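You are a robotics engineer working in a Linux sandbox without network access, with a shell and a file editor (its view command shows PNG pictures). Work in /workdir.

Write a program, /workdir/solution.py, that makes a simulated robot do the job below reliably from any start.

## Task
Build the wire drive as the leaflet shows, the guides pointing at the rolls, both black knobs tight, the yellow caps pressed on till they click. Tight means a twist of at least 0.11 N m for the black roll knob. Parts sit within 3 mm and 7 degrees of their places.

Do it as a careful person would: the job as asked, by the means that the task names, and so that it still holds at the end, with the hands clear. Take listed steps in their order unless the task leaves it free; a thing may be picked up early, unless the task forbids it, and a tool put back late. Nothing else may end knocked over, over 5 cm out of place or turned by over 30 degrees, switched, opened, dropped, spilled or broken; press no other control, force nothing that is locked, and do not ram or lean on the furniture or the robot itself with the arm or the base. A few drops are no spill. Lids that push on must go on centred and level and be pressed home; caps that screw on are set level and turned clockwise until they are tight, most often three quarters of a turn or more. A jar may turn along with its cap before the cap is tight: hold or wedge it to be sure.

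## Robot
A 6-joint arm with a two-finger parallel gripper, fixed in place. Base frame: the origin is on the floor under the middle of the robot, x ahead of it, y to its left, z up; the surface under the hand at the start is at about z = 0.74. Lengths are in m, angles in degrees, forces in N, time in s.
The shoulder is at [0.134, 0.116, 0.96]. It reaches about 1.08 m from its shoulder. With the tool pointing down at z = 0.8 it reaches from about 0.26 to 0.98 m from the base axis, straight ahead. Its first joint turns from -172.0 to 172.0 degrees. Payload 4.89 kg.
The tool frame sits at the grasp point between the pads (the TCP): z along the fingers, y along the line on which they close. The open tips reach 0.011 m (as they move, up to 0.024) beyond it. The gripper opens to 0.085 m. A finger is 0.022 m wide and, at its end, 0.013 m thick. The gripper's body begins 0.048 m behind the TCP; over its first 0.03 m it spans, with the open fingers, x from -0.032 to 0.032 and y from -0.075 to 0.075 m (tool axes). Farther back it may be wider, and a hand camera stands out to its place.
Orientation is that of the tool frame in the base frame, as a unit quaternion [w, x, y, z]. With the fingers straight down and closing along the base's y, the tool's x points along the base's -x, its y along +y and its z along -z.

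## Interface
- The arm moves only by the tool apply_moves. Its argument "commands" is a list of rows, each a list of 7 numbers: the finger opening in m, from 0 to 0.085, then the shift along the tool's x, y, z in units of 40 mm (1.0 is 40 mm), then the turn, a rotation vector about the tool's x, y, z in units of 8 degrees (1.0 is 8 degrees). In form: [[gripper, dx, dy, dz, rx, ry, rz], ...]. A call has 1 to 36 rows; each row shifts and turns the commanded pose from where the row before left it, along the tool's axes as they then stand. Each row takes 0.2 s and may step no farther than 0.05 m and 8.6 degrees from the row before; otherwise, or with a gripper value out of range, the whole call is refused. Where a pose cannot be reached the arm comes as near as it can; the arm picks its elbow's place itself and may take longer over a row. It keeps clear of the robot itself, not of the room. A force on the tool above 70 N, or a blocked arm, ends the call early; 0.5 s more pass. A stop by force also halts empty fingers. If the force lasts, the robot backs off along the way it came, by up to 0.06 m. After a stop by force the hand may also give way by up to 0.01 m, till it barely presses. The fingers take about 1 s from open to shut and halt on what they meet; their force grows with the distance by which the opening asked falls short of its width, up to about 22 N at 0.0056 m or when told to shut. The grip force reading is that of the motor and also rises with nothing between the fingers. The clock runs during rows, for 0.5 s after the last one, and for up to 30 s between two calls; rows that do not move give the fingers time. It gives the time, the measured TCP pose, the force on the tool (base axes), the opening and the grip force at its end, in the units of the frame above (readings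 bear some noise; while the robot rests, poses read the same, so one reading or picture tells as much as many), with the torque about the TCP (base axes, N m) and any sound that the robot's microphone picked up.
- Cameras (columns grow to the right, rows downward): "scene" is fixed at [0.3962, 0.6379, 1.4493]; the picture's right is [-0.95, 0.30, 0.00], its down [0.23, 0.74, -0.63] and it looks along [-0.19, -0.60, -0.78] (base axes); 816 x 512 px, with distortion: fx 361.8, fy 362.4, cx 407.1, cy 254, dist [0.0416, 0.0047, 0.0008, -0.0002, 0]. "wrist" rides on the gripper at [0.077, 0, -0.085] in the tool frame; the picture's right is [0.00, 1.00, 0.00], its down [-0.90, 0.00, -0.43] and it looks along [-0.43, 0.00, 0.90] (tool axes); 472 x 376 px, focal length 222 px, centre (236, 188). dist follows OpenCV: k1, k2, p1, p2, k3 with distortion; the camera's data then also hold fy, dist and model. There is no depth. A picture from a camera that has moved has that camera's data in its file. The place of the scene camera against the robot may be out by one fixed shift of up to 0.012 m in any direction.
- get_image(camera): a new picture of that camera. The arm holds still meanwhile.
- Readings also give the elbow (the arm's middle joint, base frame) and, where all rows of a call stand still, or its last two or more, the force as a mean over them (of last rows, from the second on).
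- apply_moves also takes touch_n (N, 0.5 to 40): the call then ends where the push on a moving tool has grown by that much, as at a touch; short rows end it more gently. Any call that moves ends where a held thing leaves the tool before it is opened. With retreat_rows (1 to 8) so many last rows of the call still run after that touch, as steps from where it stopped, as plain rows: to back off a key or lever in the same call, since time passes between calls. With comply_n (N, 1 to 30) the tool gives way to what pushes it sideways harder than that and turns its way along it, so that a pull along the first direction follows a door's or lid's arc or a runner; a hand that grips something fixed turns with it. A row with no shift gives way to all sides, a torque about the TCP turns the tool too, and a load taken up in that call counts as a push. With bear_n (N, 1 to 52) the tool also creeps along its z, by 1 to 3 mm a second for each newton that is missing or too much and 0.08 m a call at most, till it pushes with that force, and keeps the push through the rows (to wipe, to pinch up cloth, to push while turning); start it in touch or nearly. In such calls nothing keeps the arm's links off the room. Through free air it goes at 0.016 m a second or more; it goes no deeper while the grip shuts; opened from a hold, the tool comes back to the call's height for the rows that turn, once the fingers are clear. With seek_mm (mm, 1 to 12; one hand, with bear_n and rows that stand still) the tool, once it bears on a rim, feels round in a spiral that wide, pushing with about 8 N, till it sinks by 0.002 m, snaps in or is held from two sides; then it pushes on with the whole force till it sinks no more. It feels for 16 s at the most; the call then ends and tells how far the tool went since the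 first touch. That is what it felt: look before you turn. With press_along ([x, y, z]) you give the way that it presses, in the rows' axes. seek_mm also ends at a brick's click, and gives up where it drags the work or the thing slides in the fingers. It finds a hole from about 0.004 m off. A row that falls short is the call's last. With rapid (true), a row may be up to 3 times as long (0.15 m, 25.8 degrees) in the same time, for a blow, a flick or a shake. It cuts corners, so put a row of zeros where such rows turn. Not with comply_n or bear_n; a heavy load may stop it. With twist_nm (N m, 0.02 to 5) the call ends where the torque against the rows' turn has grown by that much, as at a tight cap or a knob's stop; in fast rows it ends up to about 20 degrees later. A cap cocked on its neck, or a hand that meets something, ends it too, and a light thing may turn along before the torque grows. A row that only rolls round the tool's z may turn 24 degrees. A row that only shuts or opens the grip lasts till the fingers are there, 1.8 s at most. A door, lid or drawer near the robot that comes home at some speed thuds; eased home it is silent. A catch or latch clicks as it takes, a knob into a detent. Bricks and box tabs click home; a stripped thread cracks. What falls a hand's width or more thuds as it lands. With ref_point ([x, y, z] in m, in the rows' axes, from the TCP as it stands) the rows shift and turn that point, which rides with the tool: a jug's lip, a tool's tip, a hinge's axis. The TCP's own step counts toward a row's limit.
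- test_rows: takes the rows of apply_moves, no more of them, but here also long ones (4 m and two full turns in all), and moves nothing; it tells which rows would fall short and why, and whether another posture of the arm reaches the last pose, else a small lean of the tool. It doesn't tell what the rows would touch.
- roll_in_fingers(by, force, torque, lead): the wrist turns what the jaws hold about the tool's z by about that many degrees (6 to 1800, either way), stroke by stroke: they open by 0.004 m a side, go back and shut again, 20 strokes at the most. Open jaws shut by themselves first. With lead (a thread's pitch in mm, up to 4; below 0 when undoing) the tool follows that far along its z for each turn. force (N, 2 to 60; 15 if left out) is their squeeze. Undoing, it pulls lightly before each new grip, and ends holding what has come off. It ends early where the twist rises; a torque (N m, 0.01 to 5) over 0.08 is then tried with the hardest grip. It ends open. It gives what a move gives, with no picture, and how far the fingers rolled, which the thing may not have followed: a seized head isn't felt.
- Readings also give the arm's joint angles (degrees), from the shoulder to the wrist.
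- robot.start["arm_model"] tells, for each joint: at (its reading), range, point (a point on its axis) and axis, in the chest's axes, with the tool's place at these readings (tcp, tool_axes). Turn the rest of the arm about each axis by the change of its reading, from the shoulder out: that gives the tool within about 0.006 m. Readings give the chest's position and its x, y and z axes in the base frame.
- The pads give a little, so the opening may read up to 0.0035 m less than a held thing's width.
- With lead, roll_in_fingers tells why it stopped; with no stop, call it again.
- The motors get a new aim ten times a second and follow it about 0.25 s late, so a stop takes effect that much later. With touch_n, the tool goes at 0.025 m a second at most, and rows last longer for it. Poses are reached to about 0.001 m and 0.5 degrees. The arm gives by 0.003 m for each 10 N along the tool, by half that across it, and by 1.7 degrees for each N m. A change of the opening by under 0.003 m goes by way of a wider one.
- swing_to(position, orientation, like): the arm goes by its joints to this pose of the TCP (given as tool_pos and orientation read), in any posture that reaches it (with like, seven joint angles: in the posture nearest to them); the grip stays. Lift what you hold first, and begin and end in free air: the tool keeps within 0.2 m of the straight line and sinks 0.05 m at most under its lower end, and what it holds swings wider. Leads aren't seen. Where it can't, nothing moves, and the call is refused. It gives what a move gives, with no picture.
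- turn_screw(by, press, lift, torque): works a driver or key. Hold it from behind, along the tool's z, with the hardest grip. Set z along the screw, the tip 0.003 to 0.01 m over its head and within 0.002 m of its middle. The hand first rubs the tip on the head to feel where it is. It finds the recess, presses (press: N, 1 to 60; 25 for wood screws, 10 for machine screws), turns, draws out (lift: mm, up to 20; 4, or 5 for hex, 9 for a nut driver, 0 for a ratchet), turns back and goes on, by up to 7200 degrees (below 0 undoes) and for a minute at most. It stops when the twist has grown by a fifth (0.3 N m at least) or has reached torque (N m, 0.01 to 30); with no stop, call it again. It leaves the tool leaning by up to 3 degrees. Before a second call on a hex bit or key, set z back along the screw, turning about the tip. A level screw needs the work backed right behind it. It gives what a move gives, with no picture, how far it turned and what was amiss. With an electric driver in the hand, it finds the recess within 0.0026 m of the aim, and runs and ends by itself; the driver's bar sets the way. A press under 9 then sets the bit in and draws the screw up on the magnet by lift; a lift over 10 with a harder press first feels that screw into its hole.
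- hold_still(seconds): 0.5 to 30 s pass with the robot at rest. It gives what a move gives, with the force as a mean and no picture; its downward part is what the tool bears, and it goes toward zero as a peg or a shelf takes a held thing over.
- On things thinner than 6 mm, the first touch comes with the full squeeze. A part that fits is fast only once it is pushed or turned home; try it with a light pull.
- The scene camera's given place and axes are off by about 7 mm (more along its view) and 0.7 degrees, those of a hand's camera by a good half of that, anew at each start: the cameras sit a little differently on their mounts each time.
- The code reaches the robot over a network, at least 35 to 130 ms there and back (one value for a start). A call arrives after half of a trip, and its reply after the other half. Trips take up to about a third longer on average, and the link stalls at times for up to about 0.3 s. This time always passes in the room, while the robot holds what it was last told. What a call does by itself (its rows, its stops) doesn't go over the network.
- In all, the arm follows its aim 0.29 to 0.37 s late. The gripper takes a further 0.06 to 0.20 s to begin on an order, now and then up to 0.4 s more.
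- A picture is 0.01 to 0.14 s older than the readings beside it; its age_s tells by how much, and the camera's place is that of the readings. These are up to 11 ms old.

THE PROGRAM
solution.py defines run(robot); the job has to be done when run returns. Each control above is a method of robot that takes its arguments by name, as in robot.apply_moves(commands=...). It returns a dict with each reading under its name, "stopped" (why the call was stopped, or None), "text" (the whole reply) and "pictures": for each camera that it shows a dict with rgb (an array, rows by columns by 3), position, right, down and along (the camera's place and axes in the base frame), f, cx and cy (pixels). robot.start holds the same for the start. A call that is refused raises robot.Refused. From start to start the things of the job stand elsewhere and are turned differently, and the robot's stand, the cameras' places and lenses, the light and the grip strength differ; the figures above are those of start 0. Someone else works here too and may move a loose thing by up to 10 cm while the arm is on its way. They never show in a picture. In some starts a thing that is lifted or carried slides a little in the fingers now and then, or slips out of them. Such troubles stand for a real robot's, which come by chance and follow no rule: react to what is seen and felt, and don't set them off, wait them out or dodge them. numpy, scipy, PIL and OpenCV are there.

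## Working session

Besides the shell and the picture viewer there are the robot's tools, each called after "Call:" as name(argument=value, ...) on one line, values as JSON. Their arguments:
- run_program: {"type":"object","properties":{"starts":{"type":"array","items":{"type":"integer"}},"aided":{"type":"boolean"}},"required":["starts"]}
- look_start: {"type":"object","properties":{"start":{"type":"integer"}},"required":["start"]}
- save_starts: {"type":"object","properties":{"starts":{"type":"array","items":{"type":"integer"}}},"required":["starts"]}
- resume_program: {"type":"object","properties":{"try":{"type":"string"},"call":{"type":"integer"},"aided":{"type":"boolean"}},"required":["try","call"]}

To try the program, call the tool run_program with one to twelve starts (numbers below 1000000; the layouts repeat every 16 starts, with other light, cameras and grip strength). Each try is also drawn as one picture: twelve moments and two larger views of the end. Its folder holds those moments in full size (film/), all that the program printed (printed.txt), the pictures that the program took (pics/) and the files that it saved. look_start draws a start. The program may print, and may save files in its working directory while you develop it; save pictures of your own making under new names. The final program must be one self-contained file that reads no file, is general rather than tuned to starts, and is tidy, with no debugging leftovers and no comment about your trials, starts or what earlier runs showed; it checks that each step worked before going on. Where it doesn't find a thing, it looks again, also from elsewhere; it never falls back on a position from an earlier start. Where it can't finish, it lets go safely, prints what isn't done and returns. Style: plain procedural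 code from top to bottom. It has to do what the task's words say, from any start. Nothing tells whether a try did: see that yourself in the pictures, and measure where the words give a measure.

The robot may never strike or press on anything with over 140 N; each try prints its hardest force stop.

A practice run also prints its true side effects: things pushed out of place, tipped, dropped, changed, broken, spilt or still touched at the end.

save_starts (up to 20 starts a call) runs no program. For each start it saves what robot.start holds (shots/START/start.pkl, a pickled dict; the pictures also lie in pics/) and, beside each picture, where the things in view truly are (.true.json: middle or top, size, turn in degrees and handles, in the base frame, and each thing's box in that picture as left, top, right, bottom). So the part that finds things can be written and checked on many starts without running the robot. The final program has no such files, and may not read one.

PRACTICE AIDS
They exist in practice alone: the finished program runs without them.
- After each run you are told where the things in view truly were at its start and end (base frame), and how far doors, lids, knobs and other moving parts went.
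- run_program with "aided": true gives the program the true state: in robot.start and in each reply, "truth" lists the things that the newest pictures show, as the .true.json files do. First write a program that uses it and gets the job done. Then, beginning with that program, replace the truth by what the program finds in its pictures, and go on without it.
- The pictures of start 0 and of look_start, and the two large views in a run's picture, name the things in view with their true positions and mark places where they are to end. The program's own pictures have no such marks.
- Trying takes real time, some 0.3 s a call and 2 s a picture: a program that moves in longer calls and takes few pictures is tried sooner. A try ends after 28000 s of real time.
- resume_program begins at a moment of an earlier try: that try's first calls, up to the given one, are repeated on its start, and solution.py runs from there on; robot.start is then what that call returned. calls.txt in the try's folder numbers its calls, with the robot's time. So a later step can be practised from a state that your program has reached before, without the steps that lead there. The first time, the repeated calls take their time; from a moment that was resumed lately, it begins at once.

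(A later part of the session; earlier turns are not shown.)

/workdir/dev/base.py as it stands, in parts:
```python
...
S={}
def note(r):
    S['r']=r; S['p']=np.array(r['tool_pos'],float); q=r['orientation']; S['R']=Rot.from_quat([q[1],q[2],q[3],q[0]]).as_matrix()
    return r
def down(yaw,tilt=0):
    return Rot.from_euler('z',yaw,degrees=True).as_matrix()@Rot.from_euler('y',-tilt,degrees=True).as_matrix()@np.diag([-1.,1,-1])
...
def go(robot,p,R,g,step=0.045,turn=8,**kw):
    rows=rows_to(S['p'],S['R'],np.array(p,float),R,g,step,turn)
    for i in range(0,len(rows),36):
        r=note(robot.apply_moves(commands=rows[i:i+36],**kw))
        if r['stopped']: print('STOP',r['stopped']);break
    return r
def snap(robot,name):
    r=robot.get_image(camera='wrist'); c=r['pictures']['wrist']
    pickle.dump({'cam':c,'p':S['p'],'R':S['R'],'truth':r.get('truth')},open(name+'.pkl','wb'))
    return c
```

Call:
run_program(starts=[0], aided=true)

```text
start 0: the program ran to its end; ended at 24 s after 27 calls; force stops 0; side effects: none; picture: runs/003_start0/film.png
truly, at the start (base frame, m): small pinion middle [0.543, 0.122, 0.75], turned -98.0 degrees; guide block middle [0.526, 0.182, 0.756], turned 26.0 degrees; blue inlet guide middle [0.845, 0.142, 0.747], turned 168.0 degrees; brass outlet guide middle [0.77, -0.167, 0.747], turned -81.0 degrees; large gear middle [0.807, 0.029, 0.751], turned -55.0 degrees; feed roll middle [0.605, 0.306, 0.746], turned -50.0 degrees; red pressure arm middle [0.704, 0.24, 0.749], turned 32.0 degrees; orange tensioner middle [0.694, -0.315, 0.747], turned 23.0 degrees; large gear middle [0.821, -0.073, 0.751], turned -70.0 degrees; feed roll middle [0.552, -0.236, 0.746], turned 30.0 degrees; green pressure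 arm middle [0.674, -0.186, 0.749], turned 70.0 degrees; orange tensioner middle [0.885, -0.115, 0.747], turned 88.0 degrees; black roll knob middle [0.671, 0.369, 0.749], turned 170.0 degrees; yellow pivot cap middle [0.569, 0.397, 0.747], turned 51.0 degrees; black roll knob middle [0.695, -0.379, 0.749], turned 150.0 degrees; yellow pivot cap middle [0.78, -0.295, 0.747], turned -38.0 degrees
truly, at the end (base frame, m): small pinion middle [0.543, 0.122, 0.75], turned -98.0 degrees; guide block middle [0.526, 0.182, 0.756], turned 26.0 degrees; blue inlet guide middle [0.845, 0.142, 0.747], turned 168.0 degrees; brass outlet guide middle [0.77, -0.167, 0.747], turned -81.0 degrees; large gear middle [0.807, 0.029, 0.751], turned -55.0 degrees; feed roll middle [0.605, 0.306, 0.746], turned -50.0 degrees; red pressure arm middle [0.704, 0.24, 0.749], turned 32.0 degrees; orange tensioner middle [0.694, -0.315, 0.747], turned 23.0 degrees; large gear middle [0.821, -0.073, 0.751], turned -70.0 degrees; feed roll middle [0.552, -0.236, 0.746], turned 30.0 degrees; green pressure arm middle [0.674, -0.186, 0.749], turned 70.0 degrees; orange tensioner middle [0.885, -0.115, 0.747], turned 88.0 degrees; black roll knob middle [0.671, 0.369, 0.749], turned 170.0 degrees; yellow pivot cap middle [0.569, 0.397, 0.747], turned 51.0 degrees; black roll knob middle [0.695, -0.379, 0.749], turned 150.0 degrees; yellow pivot cap middle [0.78, -0.295, 0.747], turned -38.0 degrees
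dict_keys(['stopped', 'text', 'clock', 'tool_pos', 'orientation', 'contact_force', 'wrist_torque', 'opening', 'grasp_force', 'joint angles', 'elbow', 'chest position', 'chest axes', 'truth', 'pictures', 'arm_model'])
dict_keys(['stopped', 'text', 'clock', 'tool_pos', 'orientation', 'contact_force', 'wrist_torque', 'opening', 'grasp_force', 'joint angles', 'elbow', "joints allow a turn about the tool's z of", 'chest position', 'chest axes', 'truth', 'pictures']) clock: 3.0
tool_pos: [0.9265, 0.0851, 0.9874]
orientation: [0.299, 0.045, 0.953, -0.013]
contact_force: [-0.1, 0.0, 0.5]
wrist_torque: [0.0, 0.02, 0.01]
opening: 0.0853
grasp_force: 0.1
joint angles: [-2.9, 41.1, 0.0, 71.6, 147.5, 91.4, 2.1]
elbow: [0.3382, -0.0084, 1.2806]
joints allow a turn about the tool's z of: [170.0, -170.0]
chest position: [-0.0, -0.0002, 0.96]
chest axes: [[1.0, 0.0001, 0.0], [-0.0001, 1.0, 0.0], [0.0, 0.0, 1.0]] 2.3478991985321045
[ 1.04130189 -0.0782978   0.9789028 ] [ 1.0404 -0.0799  0.9774] 5.7
[1.05080522 0.02124961 0.9789028 ] [1.0524 0.0225 0.9775] 8.0
[1.06030856 0.12079702 0.9789028 ] [1.0576 0.119  0.9783] 9.4
[1.06981189 0.22034443 0.9789028 ] [1.0666 0.1986 0.9806] 10.8
[1.02501556 0.22462093 0.90096051] [1.0243 0.2238 0.9034] 12.2
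[1.01551222 0.12507352 0.90096051] [1.0139 0.1275 0.899 ] 13.7
[1.00600889 0.02552611 0.90096051] [1.0129 0.0256 0.9   ] 15.2
[ 0.99650556 -0.0740213   0.90096051] [ 0.9937 -0.0736  0.9029] 16.6
[ 0.96664133 -0.0711703   0.84899899] [ 0.9656 -0.0728  0.8494] 17.7
[0.97614467 0.02837711 0.84899899] [0.9776 0.0275 0.8468] 19.1
[0.985648   0.12792452 0.84899899] [0.9826 0.1271 0.8494] 20.5
[0.99515133 0.22747193 0.84899899] [0.9964 0.2301 0.8491] 21.9
43.9647650718689
```

```bash
cd /workdir; ls runs/003_start0 runs/003_start0/pics | head -90 | tr '\n' ' '; cat runs/003_start0/calls.txt | head -8; python3 -c "
import pickle,cv2,numpy as np
d=pickle.load(open('runs/003_start0/leaf_far.pkl','rb'));im=d['cam']['rgb'][::-1,::-1,::-1]
cv2.imwrite('v/a.jpg',cv2.resize(im,None,fx=2.5,fy=2.5,interpolation=cv2.INTER_CUBIC))"
```

```text
runs/003_start0: calls.txt film film.png leaf_0_16.pkl leaf_0_26.pkl leaf_0_36.pkl leaf_0_6.pkl leaf_1_16.pkl leaf_1_26.pkl leaf_1_36.pkl leaf_1_6.pkl leaf_2_16.pkl leaf_2_26.pkl leaf_2_36.pkl leaf_2_6.pkl leaf_far.pkl pics printed.txt solution.py  runs/003_start0/pics: 000_scene.json 000_scene.png 000_wrist.json 000_wrist.png 002_wrist.json 002_wrist.png 005_wrist.json 005_wrist.png 007_wrist.json 007_wrist.png 009_wrist.json 009_wrist.png 012_wrist.json 012_wrist.png 014_wrist.json 014_wrist.png 016_wrist.json 016_wrist.png 018_wrist.json 018_wrist.png 021_wrist.json 021_wrist.png 023_wrist.json 023_wrist.png 025_wrist.json 025_wrist.png 027_wrist.json 027_wrist.png 030_wrist.json 030_wrist.png 1 3.0 s apply_moves
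2 3.1 s get_image
3 5.7 s apply_moves
4 5.8 s get_image
5 8.0 s apply_moves
6 8.1 s get_image
7 9.4 s apply_moves
8 9.4 s get_image
```

View /workdir/v/a.jpg

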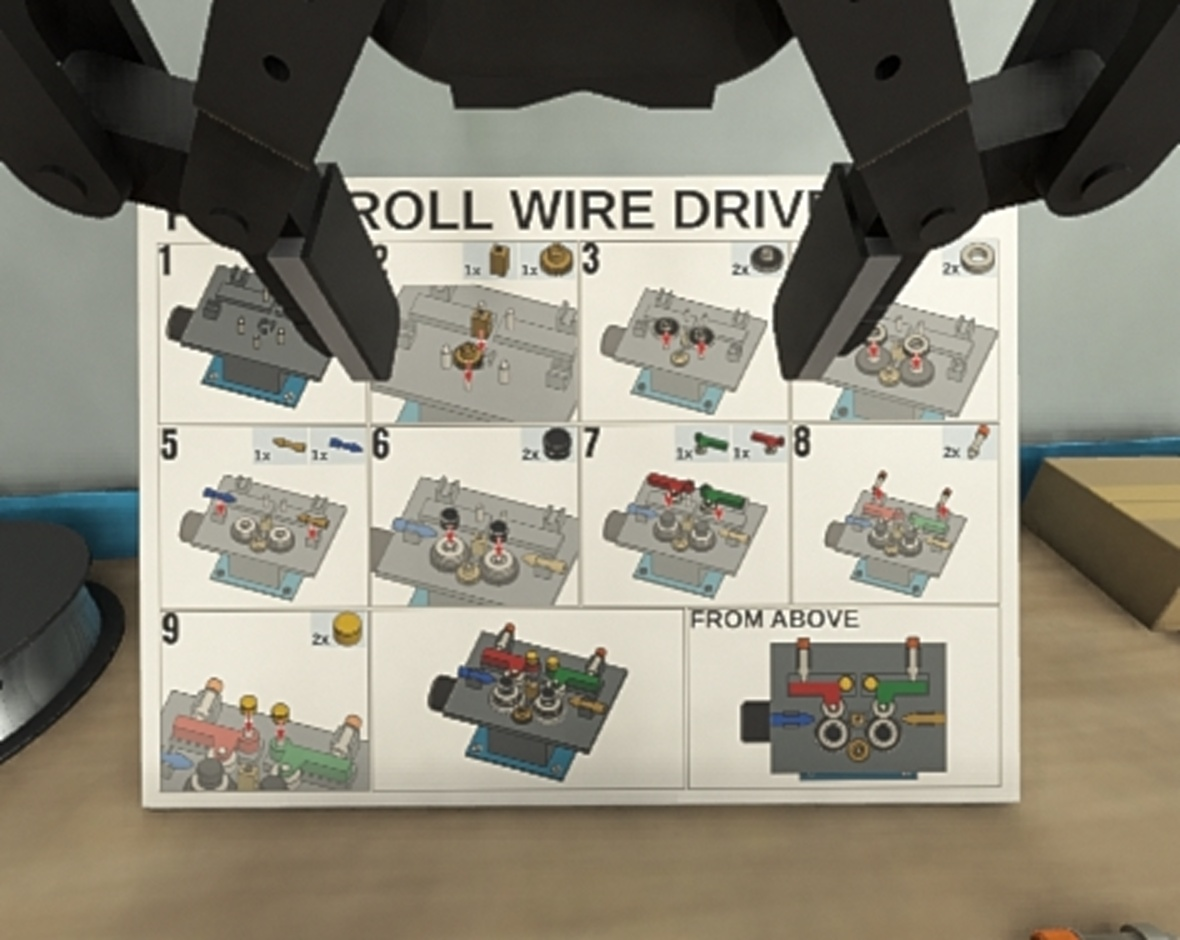

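```bash
cd /workdir; cat > dev/leaf.py <<'E'
import pickle,cv2,numpy as np,glob
A=np.array([0.962,-0.131,0.74]);B=np.array([1.002,0.288,0.74]);e=(B-A)/np.linalg.norm(B-A)
def load(n): return pickle.load(open(f'runs/003_start0/{n}.pkl','rb'))['cam']['rgb'][::-1,::-1,::-1]
for j in range(3):
    ims=[load(f'leaf_{j}_{w}')[120:330,110:362] for w in (36,26,16,6)]
    ims=[cv2.resize(i,None,fx=3.4,fy=3.4,interpolation=cv2.INTER_CUBIC) for i in ims]
    cv2.imwrite(f'v/l{j}.jpg',np.vstack([np.hstack(ims[:2]),np.hstack(ims[2:])]))
E
python3 dev/leaf.py
```

```text
(no output)
```

View /workdir/v/l0.jpg

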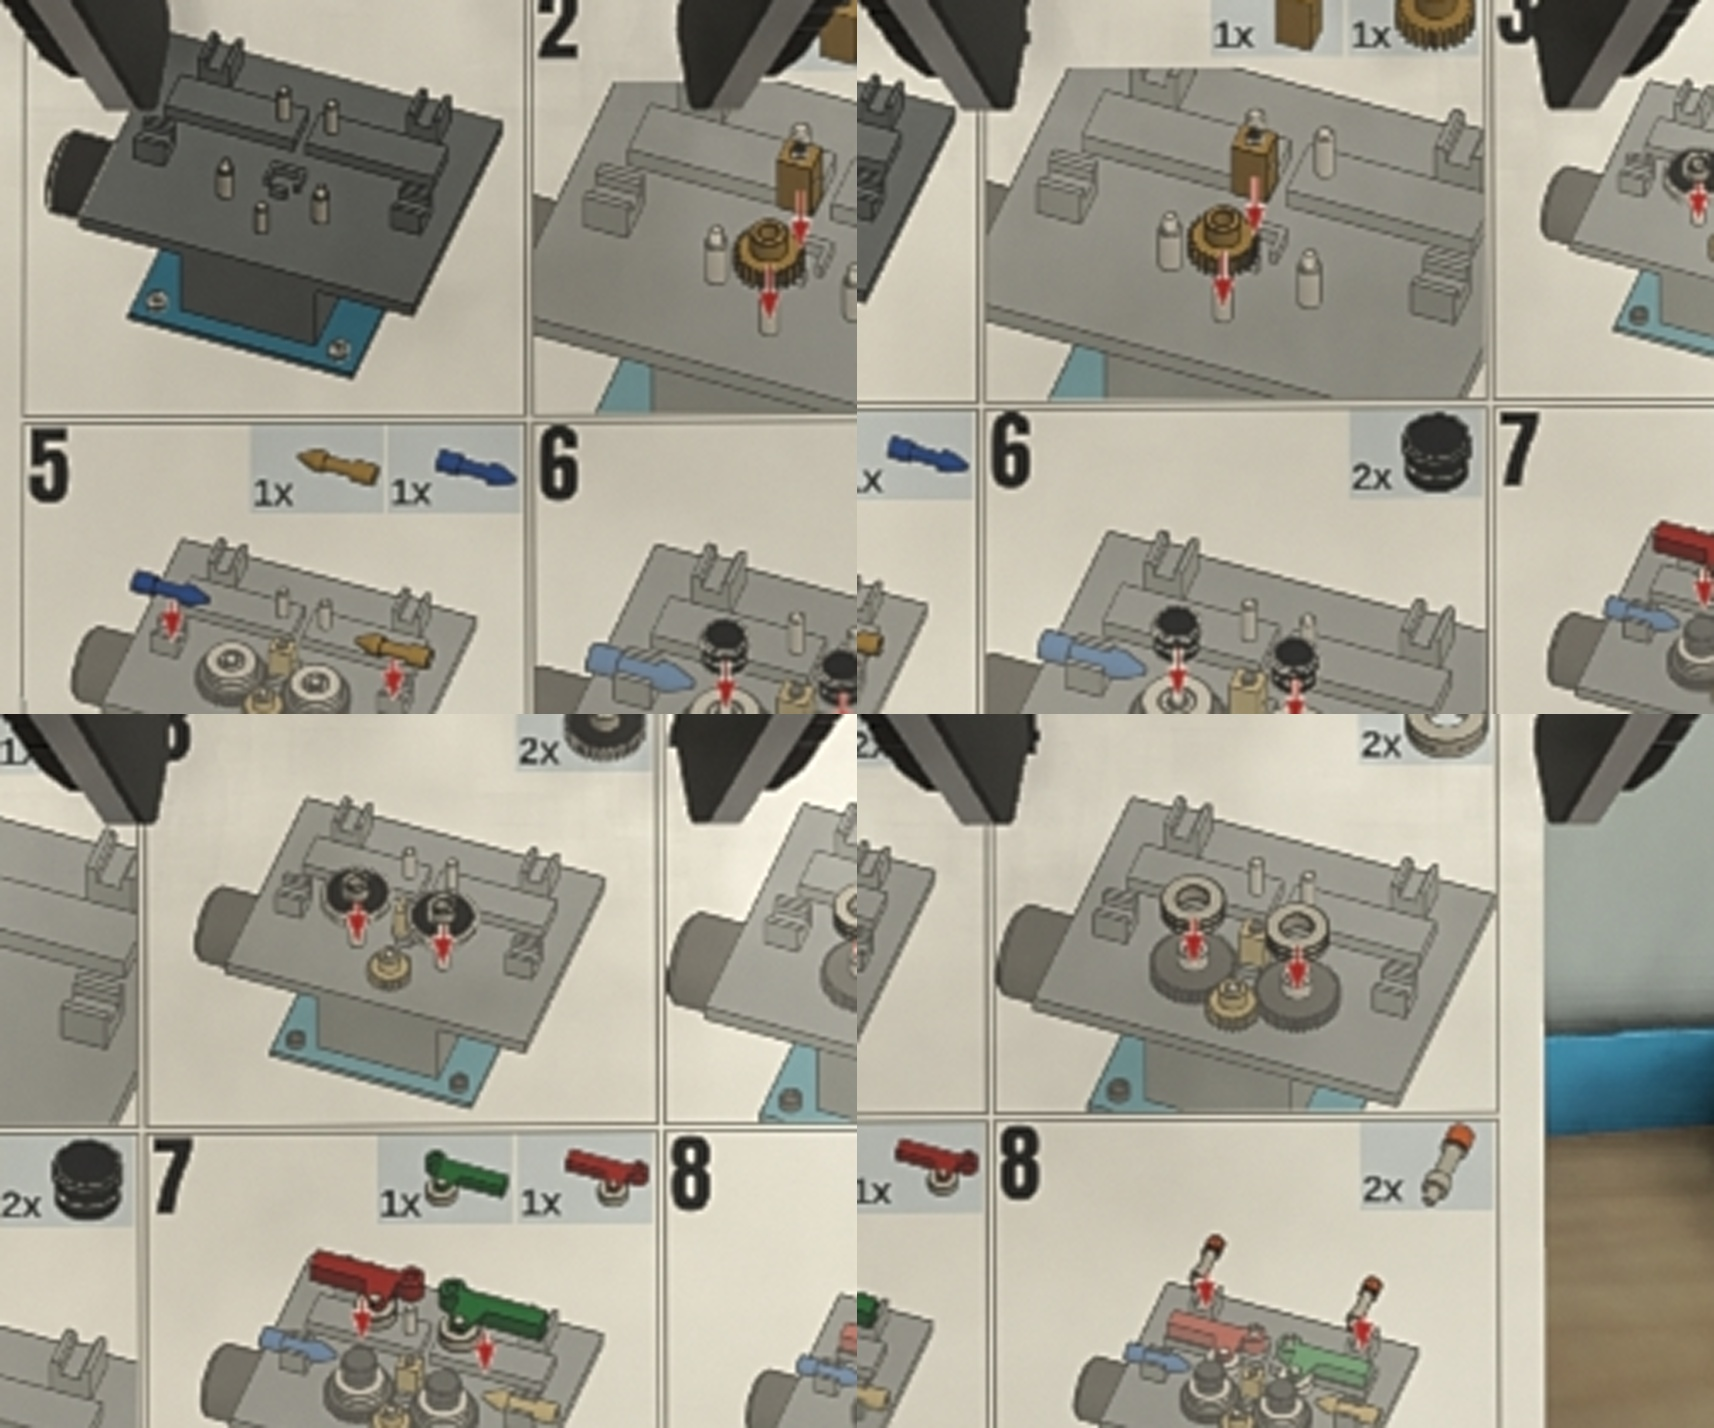

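View /workdir/v/l1.jpg

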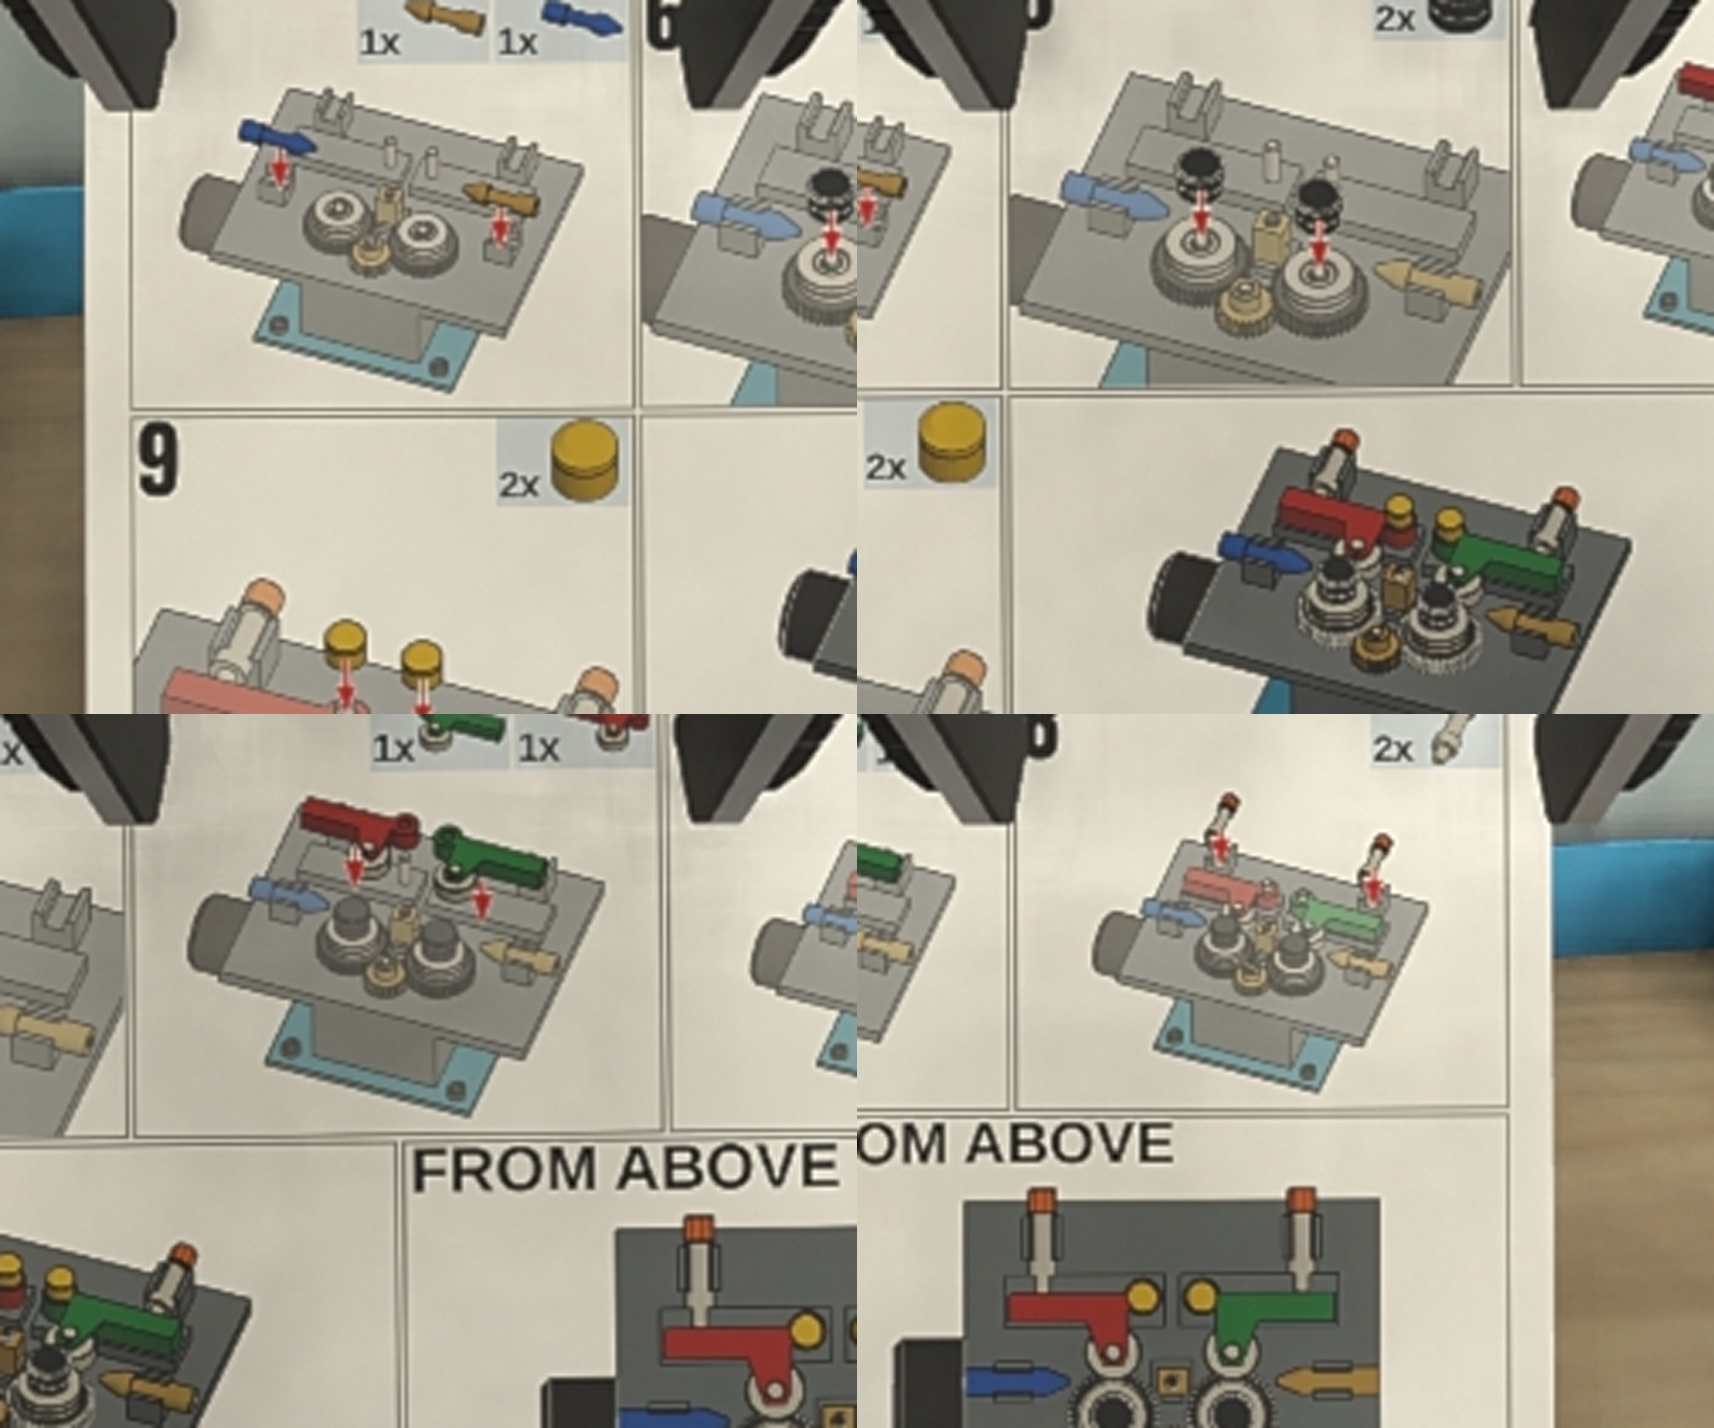

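```bash
cd /workdir; python3 -c "
import pickle,cv2,numpy as np
d=pickle.load(open('runs/003_start0/leaf_2_6.pkl','rb'));im=d['cam']['rgb'][::-1,::-1,::-1]
cv2.imwrite('v/a.jpg',cv2.resize(im[170:300,105:285],None,fx=6,fy=6,interpolation=cv2.INTER_CUBIC))"
cat dev/base.py > solution.py; cat >> solution.py <<'E'
def run(robot):
    note(robot.start)
    C=np.array([0.675,0.018,0.80])
    def look(name,T,yaw,tilt,dist,g=0.085):
        R=down(yaw,tilt)
        al=R@np.array([-0.43,0,0.903])
        p=T-al*dist-R@np.array([0.077,0,-0.085])
        r=go(robot,p,R,g)
        r=note(robot.hold_still(seconds=0.5))
        print(name,p.round(4),S['p'],r['joint angles'])
        snap(robot,name)
    look('b0',C,0,-25.4,0.25)
    look('b1',C,0,-25.4,0.19)
    look('b2',C,0,0,0.19)
    look('b3',C,90,0,0.19)
    look('b4',C,90,20,0.22)
    look('b5',C,0,20,0.22)
    look('b6',C,-90,20,0.22)
    look('b7',C,-90,0,0.19)
    go(robot,S['p']+[0,0,0.03],down(0),0.085)
    th=robot.start['truth']
    print(type(th),str(th)[:600])
E
```

```text
(no output)
```

View /workdir/v/a.jpg

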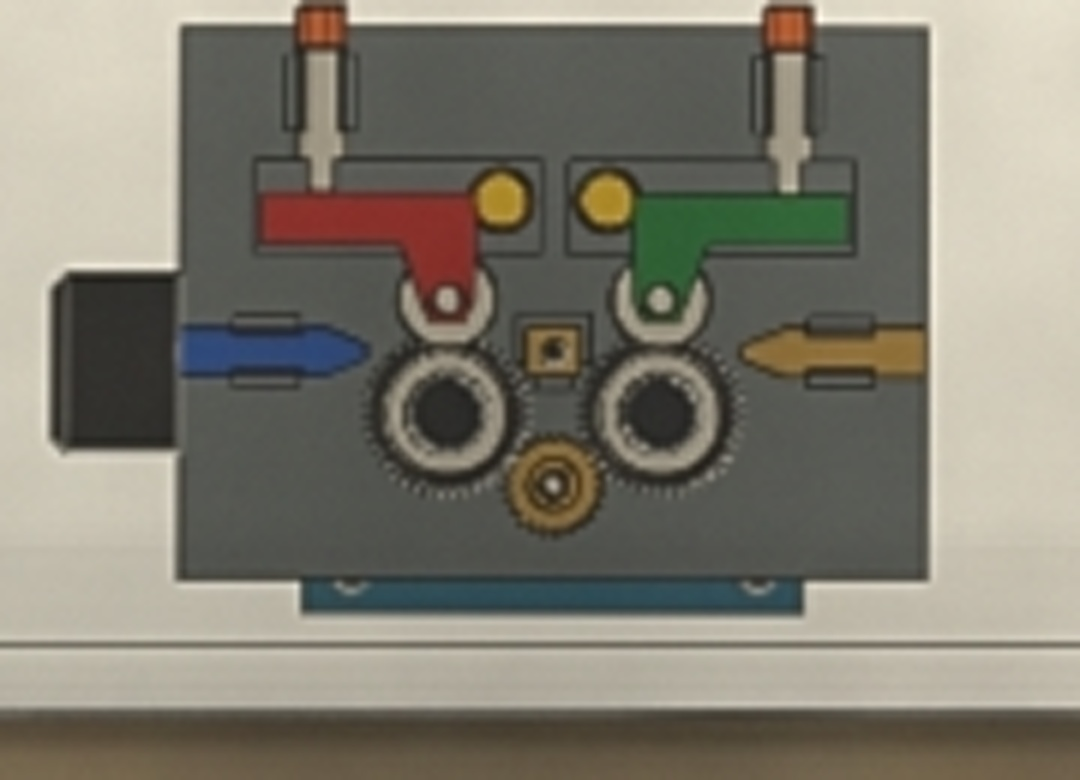

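Call:
run_program(starts=[0], aided=true)

```text
start 0: the program ran to its end; ended at 31 s after 25 calls; force stops 0; side effects: none; picture: runs/004_start0/film.png
truly, at the start (base frame, m): small pinion middle [0.543, 0.122, 0.75], turned -98.0 degrees; guide block middle [0.526, 0.182, 0.756], turned 26.0 degrees; blue inlet guide middle [0.845, 0.142, 0.747], turned 168.0 degrees; brass outlet guide middle [0.77, -0.167, 0.747], turned -81.0 degrees; large gear middle [0.807, 0.029, 0.751], turned -55.0 degrees; feed roll middle [0.605, 0.306, 0.746], turned -50.0 degrees; red pressure arm middle [0.704, 0.24, 0.749], turned 32.0 degrees; orange tensioner middle [0.694, -0.315, 0.747], turned 23.0 degrees; large gear middle [0.821, -0.073, 0.751], turned -70.0 degrees; feed roll middle [0.552, -0.236, 0.746], turned 30.0 degrees; green pressure arm middle [0.674, -0.186, 0.749], turned 70.0 degrees; orange tensioner middle [0.885, -0.115, 0.747], turned 88.0 degrees; black roll knob middle [0.671, 0.369, 0.749], turned 170.0 degrees; yellow pivot cap middle [0.569, 0.397, 0.747], turned 51.0 degrees; black roll knob middle [0.695, -0.379, 0.749], turned 150.0 degrees; yellow pivot cap middle [0.78, -0.295, 0.747], turned -38.0 degrees
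truly, at the end (base frame, m): small pinion middle [0.543, 0.122, 0.75], turned -98.0 degrees; guide block middle [0.526, 0.182, 0.756], turned 26.0 degrees; blue inlet guide middle [0.845, 0.142, 0.747], turned 168.0 degrees; brass outlet guide middle [0.77, -0.167, 0.747], turned -81.0 degrees; large gear middle [0.807, 0.029, 0.751], turned -55.0 degrees; feed roll middle [0.605, 0.306, 0.746], turned -50.0 degrees; red pressure arm middle [0.704, 0.24, 0.749], turned 32.0 degrees; orange tensioner middle [0.694, -0.315, 0.747], turned 23.0 degrees; large gear middle [0.821, -0.073, 0.751], turned -70.0 degrees; feed roll middle [0.552, -0.236, 0.746], turned 30.0 degrees; green pressure arm middle [0.674, -0.186, 0.749], turned 70.0 degrees; orange tensioner middle [0.885, -0.115, 0.747], turned 88.0 degrees; black roll knob middle [0.671, 0.369, 0.749], turned 170.0 degrees; yellow pivot cap middle [0.569, 0.397, 0.747], turned 51.0 degrees; black roll knob middle [0.695, -0.379, 0.749], turned 150.0 degrees; yellow pivot cap middle [0.78, -0.295, 0.747], turned -38.0 degrees
b0 [0.7078 0.018  0.9402] [0.7061 0.0196 0.9415] [-8.8, 38.6, 0.0, 64.6, 78.2, 93.6, -8.1]
b1 [0.7079 0.018  0.8802] [0.7103 0.0162 0.8791] [-8.9, 42.2, 0.0, 67.9, 84.6, 94.0, -8.0]
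b2 [0.6703 0.018  0.8866] [0.6713 0.0197 0.8856] [-10.9, 24.0, 0.0, 100.3, 124.3, 89.8, -10.8]
b3 [0.675  0.0133 0.8866] [0.673  0.0115 0.8884] [-11.5, 23.9, 0.0, 99.9, 123.9, 90.0, -101.4]
b4 [ 0.675  -0.0374  0.9008] [ 0.674  -0.0374  0.9018] [-23.4, 24.6, 0.0, 96.5, 112.8, 71.8, -114.9]
b5 [0.6196 0.018  0.9008] [0.6215 0.0187 0.9001] [-13.9, 12.5, 0.0, 123.4, 155.5, 85.5, -13.3]
b6 [0.675  0.0734 0.9008] [0.6744 0.0734 0.8999] [2.0, 26.4, 0.0, 96.3, 122.2, 109.8, 92.2]
b7 [0.675  0.0227 0.8866] [0.678  0.0223 0.8875] [-10.5, 24.6, 0.0, 99.0, 123.7, 89.8, 79.6]
<class 'list'> [{'name': 'small pinion', 'centre': [0.543, 0.122, 0.75], 'size': [0.028, 0.028, 0.021], 'yaw': -98.0, 'tilt': 0, 'foot_top_z': [0.74, 0.761]}, {'name': 'guide block', 'centre': [0.526, 0.182, 0.756], 'size': [0.016, 0.014, 0.033], 'yaw': 26.0, 'tilt': 0, 'foot_top_z': [0.74, 0.773]}, {'name': 'blue inlet guide', 'centre': [0.845, 0.142, 0.747], 'size': [0.056, 0.014, 0.014], 'yaw': 168.0, 'tilt': 0, 'foot_top_z': [0.74, 0.755]}, {'name': 'brass outlet guide', 'centre': [0.77, -0.167, 0.747], 'size': [0.056, 0.014, 0.014], 'yaw': -81.0, 'tilt': 0, 'foot_top_z': [0.74, 0.755]}, {'name': 'large
```

```bash
cd /workdir; python3 -c "
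import pickle,cv2,numpy as np
def L(n): return pickle.load(open(f'runs/004_start0/{n}.pkl','rb'))['cam']['rgb'][:,:,::-1]
cv2.imwrite('v/a.jpg',cv2.resize(L('b1')[40:320,80:400],None,fx=4,fy=4,interpolation=cv2.INTER_CUBIC))
ims=[cv2.resize(L(n)[60:290,90:380],None,fx=2.8,fy=2.8,interpolation=cv2.INTER_CUBIC) for n in ('b2','b4','b5','b6')]
cv2.imwrite('v/b.jpg',np.vstack([np.hstack(ims[:2]),np.hstack(ims[2:])]))"
```

```text
(no output)
```

View /workdir/v/a.jpg

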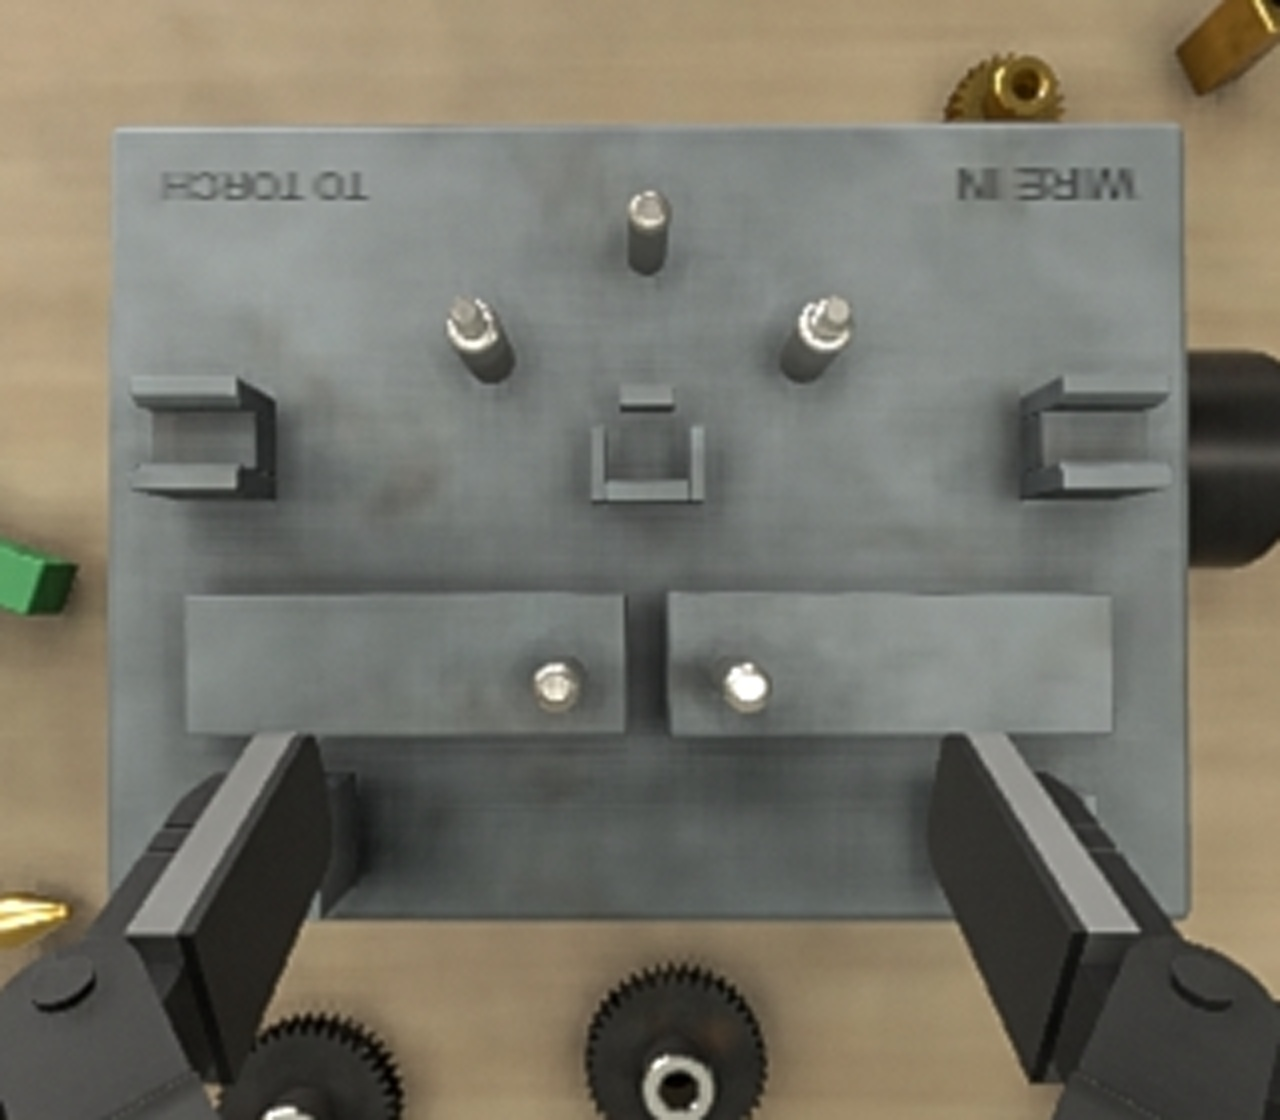

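View /workdir/v/b.jpg

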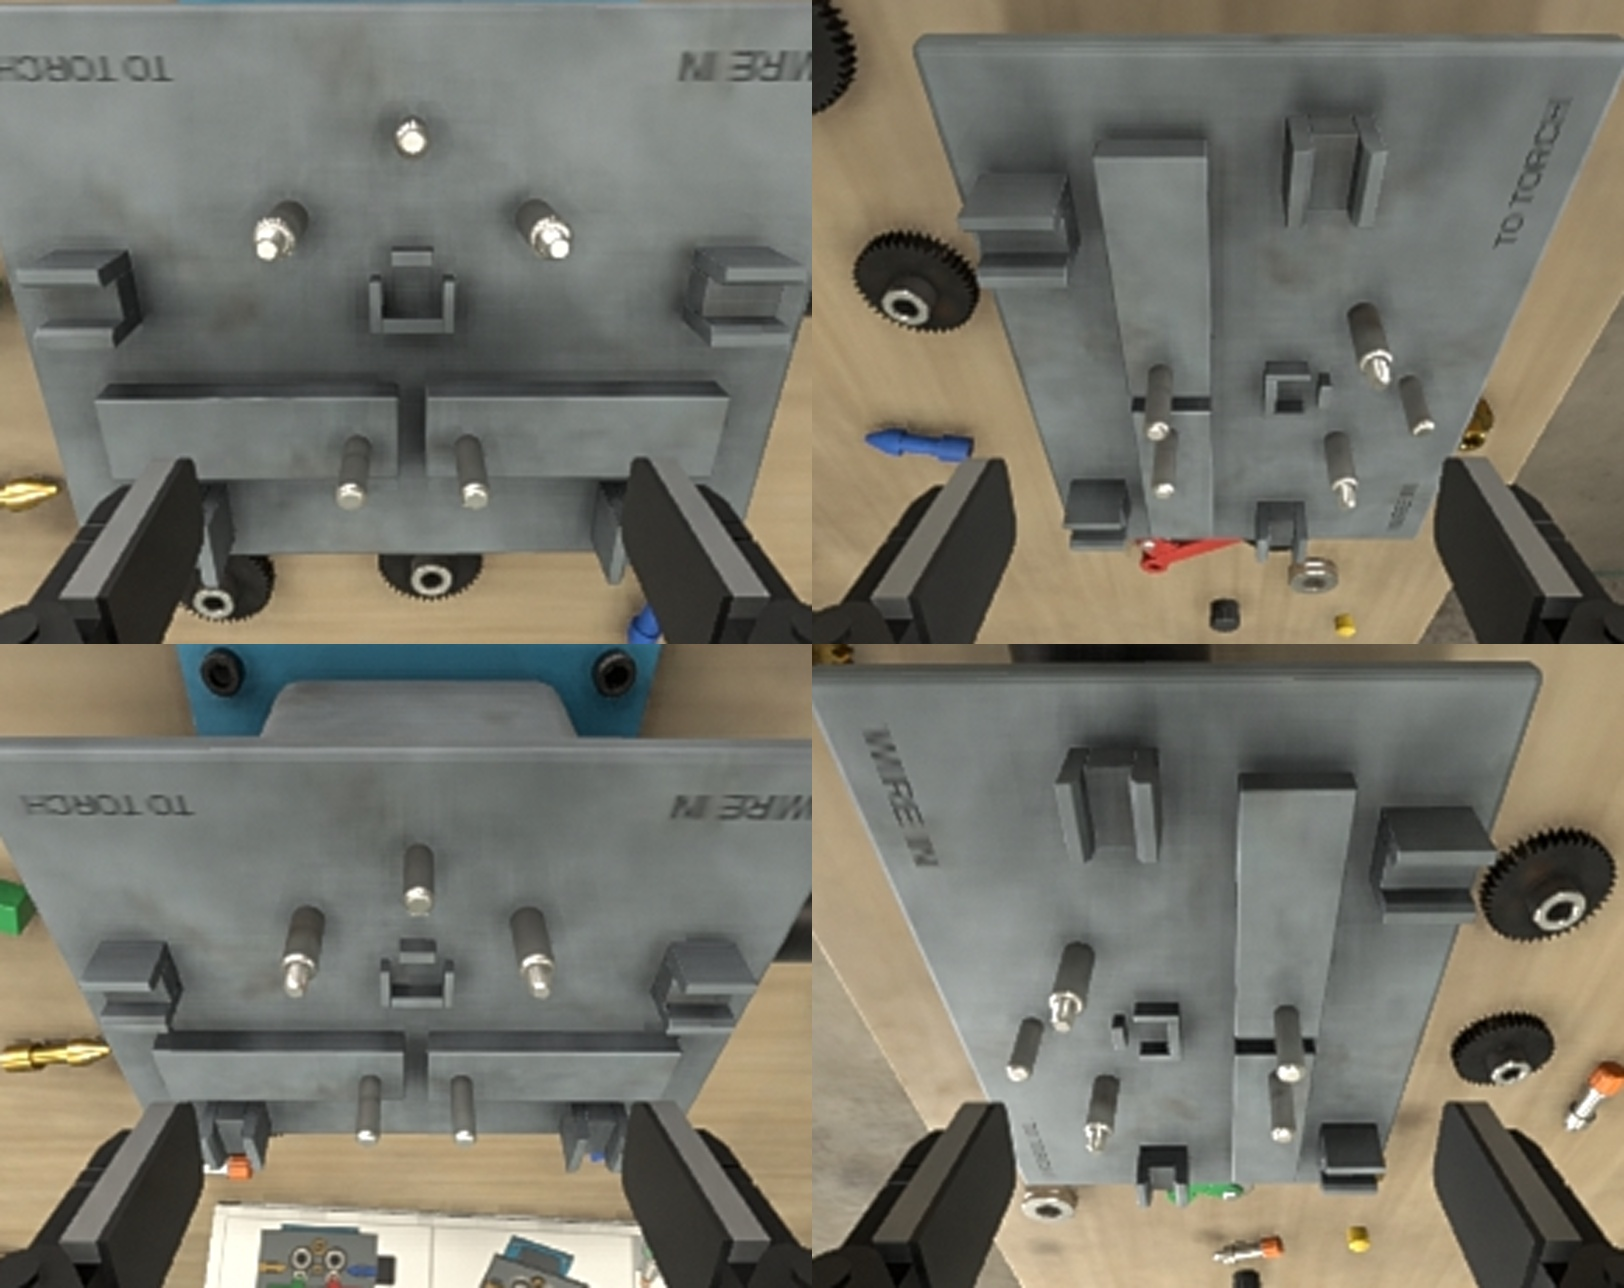

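```bash
cd /workdir; cat > dev/ba0.py <<'E'
import pickle,numpy as np
from scipy.spatial.transform import Rotation as Rot
from scipy.optimize import least_squares
D={n:pickle.load(open(f'runs/004_start0/{n}.pkl','rb')) for n in ['b%d'%i for i in range(8)]}
for n,d in D.items():
    c=d['cam'];Rc=np.array([c['right'],c['down'],c['along']]).T
    print(n,(d['R'].T@(c['position']-d['p'])).round(4),(d['R'].T@Rc).round(4).ravel())
def px(n,X,Y):
    if n=='b1': return (X+.5)/4+80,(Y+.5)/4+40
    if n in('b4','b6'): X-=812
    if n in('b5','b6'): Y-=644
    return (X+.5)/2.8+90,(Y+.5)/2.8+60
O={'front':dict(b1=(648,210),b2=(411,140),b4=(1423,427),b5=(419,905),b6=(1017,1073)),
'stud+':dict(b1=(464,312),b2=(266,248),b4=(1383,378),b5=(295,988),b6=(1096,1144)),
'stud-':dict(b1=(836,312),b2=(558,247),b4=(1349,500),b5=(541,988),b6=(1062,1022)),
'piv+':dict(b1=(555,686),b2=(350,497),b4=(1157,431),b5=(367,1136),b6=(1282,1134)),
'piv-':dict(b1=(747,686),b2=(476,496),b4=(1164,491),b5=(464,1136),b6=(1289,1073)),
'C+-':dict(b1=(113,127),b6=(1024,1184)),'C--':dict(b1=(1182,125),b4=(1414,538)),'C-+':dict(b1=(1190,916),b6=(1540,677)),
'pad+of':dict(b1=(187,596),b2=(97,401),b4=(1206,156),b5=(154,1049)),
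'pad+if':dict(b1=(625,595),b2=(397,400),b5=(403,1049),b4=(1209,397)),
'pad+ib':dict(b1=(626,735),b2=(398,477),b4=(1133,397)),
'pad-of':dict(b1=(1111,594),b2=(728,399),b5=(681,1049),b6=(1240,789)),
'pad-ob':dict(b1=(1112,733),b6=(1356,789)),
'sock+b':dict(b1=(592,501),b2=(371,332),b5=(385,1007),b4=(1266,372)),
'sock-b':dict(b1=(704,501),b2=(454,332),b5=(450,1007),b6=(1180,1013)),
'sockf+':dict(b1=(621,386),b2=(391,252),b5=(400,952)),
'sockf-':dict(b1=(673,386),b2=(433,252),b5=(436,952)),
'cr+fo':dict(b1=(133,377),b2=(18,266),b5=(84,975),b4=(1388,150)),
'cr+fi':dict(b1=(237,377),b2=(98,266),b5=(152,975),b4=(1376,224)),
'cr+bo':dict(b1=(133,490),b2=(35,344),b5=(104,1028),b4=(1284,150)),
'cr-fo':dict(b1=(1168,376),b2=(806,266),b6=(1057,781)),
'cr-bi':dict(b1=(1063,490),b2=(714,344),b6=(1158,860)),
'tc+oo':dict(b4=(958,212),b5=(210,1168)),
'tc-of':dict(b6=(1382,851),b5=(618,1153)),
'tc-if':dict(b6=(1381,922),b5=(566,1153)),
'tc-ob':dict(b6=(1497,851),b5=(612,1168)),
}
names=list(O)
def res(x):
    dR=Rot.from_rotvec(x[3:6]).as_matrix();r=[]
    for i,k in enumerate(names):
        P=x[6+3*i:9+3*i]
        for n,(X,Y) in O[k].items():
            c=D[n]['cam'];Rc=np.array([c['right'],c['down'],c['along']]).T
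            q=dR.T@(Rc.T@(P-c['position'])-x[:3]);u,v=px(n,X,Y)
            r+=[222*q[0]/q[2]+236-u,222*q[1]/q[2]+188-v]
    return np.r_[r,x[:3]/0.004*.3,x[3:6]/.007*.3]
x=np.r_[np.zeros(6),np.tile([.675,.018,.8],len(names))]
s=least_squares(res,x,loss='soft_l1',f_scale=.5);x=s.x
print(x[:3],np.degrees(x[3:6]),np.abs(s.fun).mean(),np.abs(s.fun).max())
P=dict(zip(names,x[6:].reshape(-1,3)))
u=P['pad+of']-P['pad-of'];u[2]=0;u/=np.linalg.norm(u);v=np.cross([0,0,1],u);o=(P['stud+']+P['stud-'])/2;o[2]=0
print(u,o)
for k in names: print(k,(np.array([u,v,[0,0,1]])@(P[k]-o)*1000).round(1))
E
python3 dev/ba0.py
```

```text
b0 [ 0.0778 -0.0004 -0.0844] [ 2.800e-03 -9.032e-01 -4.292e-01  1.000e+00  2.300e-03  1.400e-03
 -3.000e-04 -4.292e-01  9.032e-01]
b1 [ 0.0779 -0.0004 -0.0842] [ 0.0016 -0.9031 -0.4296  1.      0.001   0.0016 -0.001  -0.4296  0.9031]
b2 [ 0.0782 -0.0005 -0.0846] [ 2.400e-03 -9.027e-01 -4.304e-01  1.000e+00  2.300e-03  1.000e-03
  2.000e-04 -4.304e-01  9.026e-01]
b3 [ 0.0773  0.0012 -0.0848] [ 1.200e-03 -9.023e-01 -4.312e-01  1.000e+00  9.000e-04  1.000e-03
 -5.000e-04 -4.312e-01  9.023e-01]
b4 [ 0.0771  0.0012 -0.0853] [ 3.000e-04 -9.031e-01 -4.292e-01  1.000e+00 -5.000e-04  1.500e-03
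 -1.600e-03 -4.292e-01  9.031e-01]
b5 [ 0.0785 -0.0003 -0.0848] [ 1.400e-03 -9.024e-01 -4.310e-01  1.000e+00  1.300e-03  2.000e-04
  4.000e-04 -4.310e-01  9.024e-01]
b6 [ 0.0763 -0.0014 -0.0847] [ 3.400e-03 -9.033e-01 -4.290e-01  1.000e+00  3.200e-03  1.300e-03
  2.000e-04 -4.290e-01  9.033e-01]
b7 [ 0.0764 -0.0012 -0.0846] [ 1.400e-03 -9.022e-01 -4.313e-01  1.000e+00  1.600e-03  1.000e-04
  6.000e-04 -4.313e-01  9.022e-01]
[-0.00049961  0.00085172  0.00082229] [ 0.13520196 -0.16244266  0.56731387] 0.4170201073738162 11.32514073226892
[-0.00500241 -0.99998749  0.        ] [0.62966077 0.01967874 0.        ]
front [  0.  -20.8 831.9]
stud+ [ 3.120e+01 -1.000e-01  8.393e+02]
stud- [-3.120e+01  1.000e-01  8.395e+02]
piv+ [ 15.6  62.  844.7]
piv- [-15.5  61.9 844.7]
C+- [106.7 -47.1 811.3]
C-- [-105.9  -45.5  812.8]
C-+ [-107.6  111.5  810.6]
pad+of [ 87.   47.5 819.9]
pad+if [  4.1  47.3 821.5]
pad+ib [  4.1  73.  821.8]
pad-of [-87.3  47.5 820.1]
pad-ob [-87.3  73.6 820.2]
sock+b [ 10.6  29.2 817.5]
sock-b [-11.   29.5 817.3]
sockf+ [  5.    7.1 817.8]
sockf- [ -5.4   7.2 817.8]
cr+fo [ 92.7   7.3 827.7]
cr+fi [ 73.8   7.2 827.8]
cr+bo [ 93.2  28.  828.4]
cr-fo [-93.4   8.4 828.1]
cr-bi [-74.5  28.4 828.6]
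tc+oo [ 78.8 104.6 830.5]
tc-of [-74.2  81.1 825.6]
tc-if [-55.2  83.8 828.4]
tc-ob [-76.6 106.1 829.7]
```

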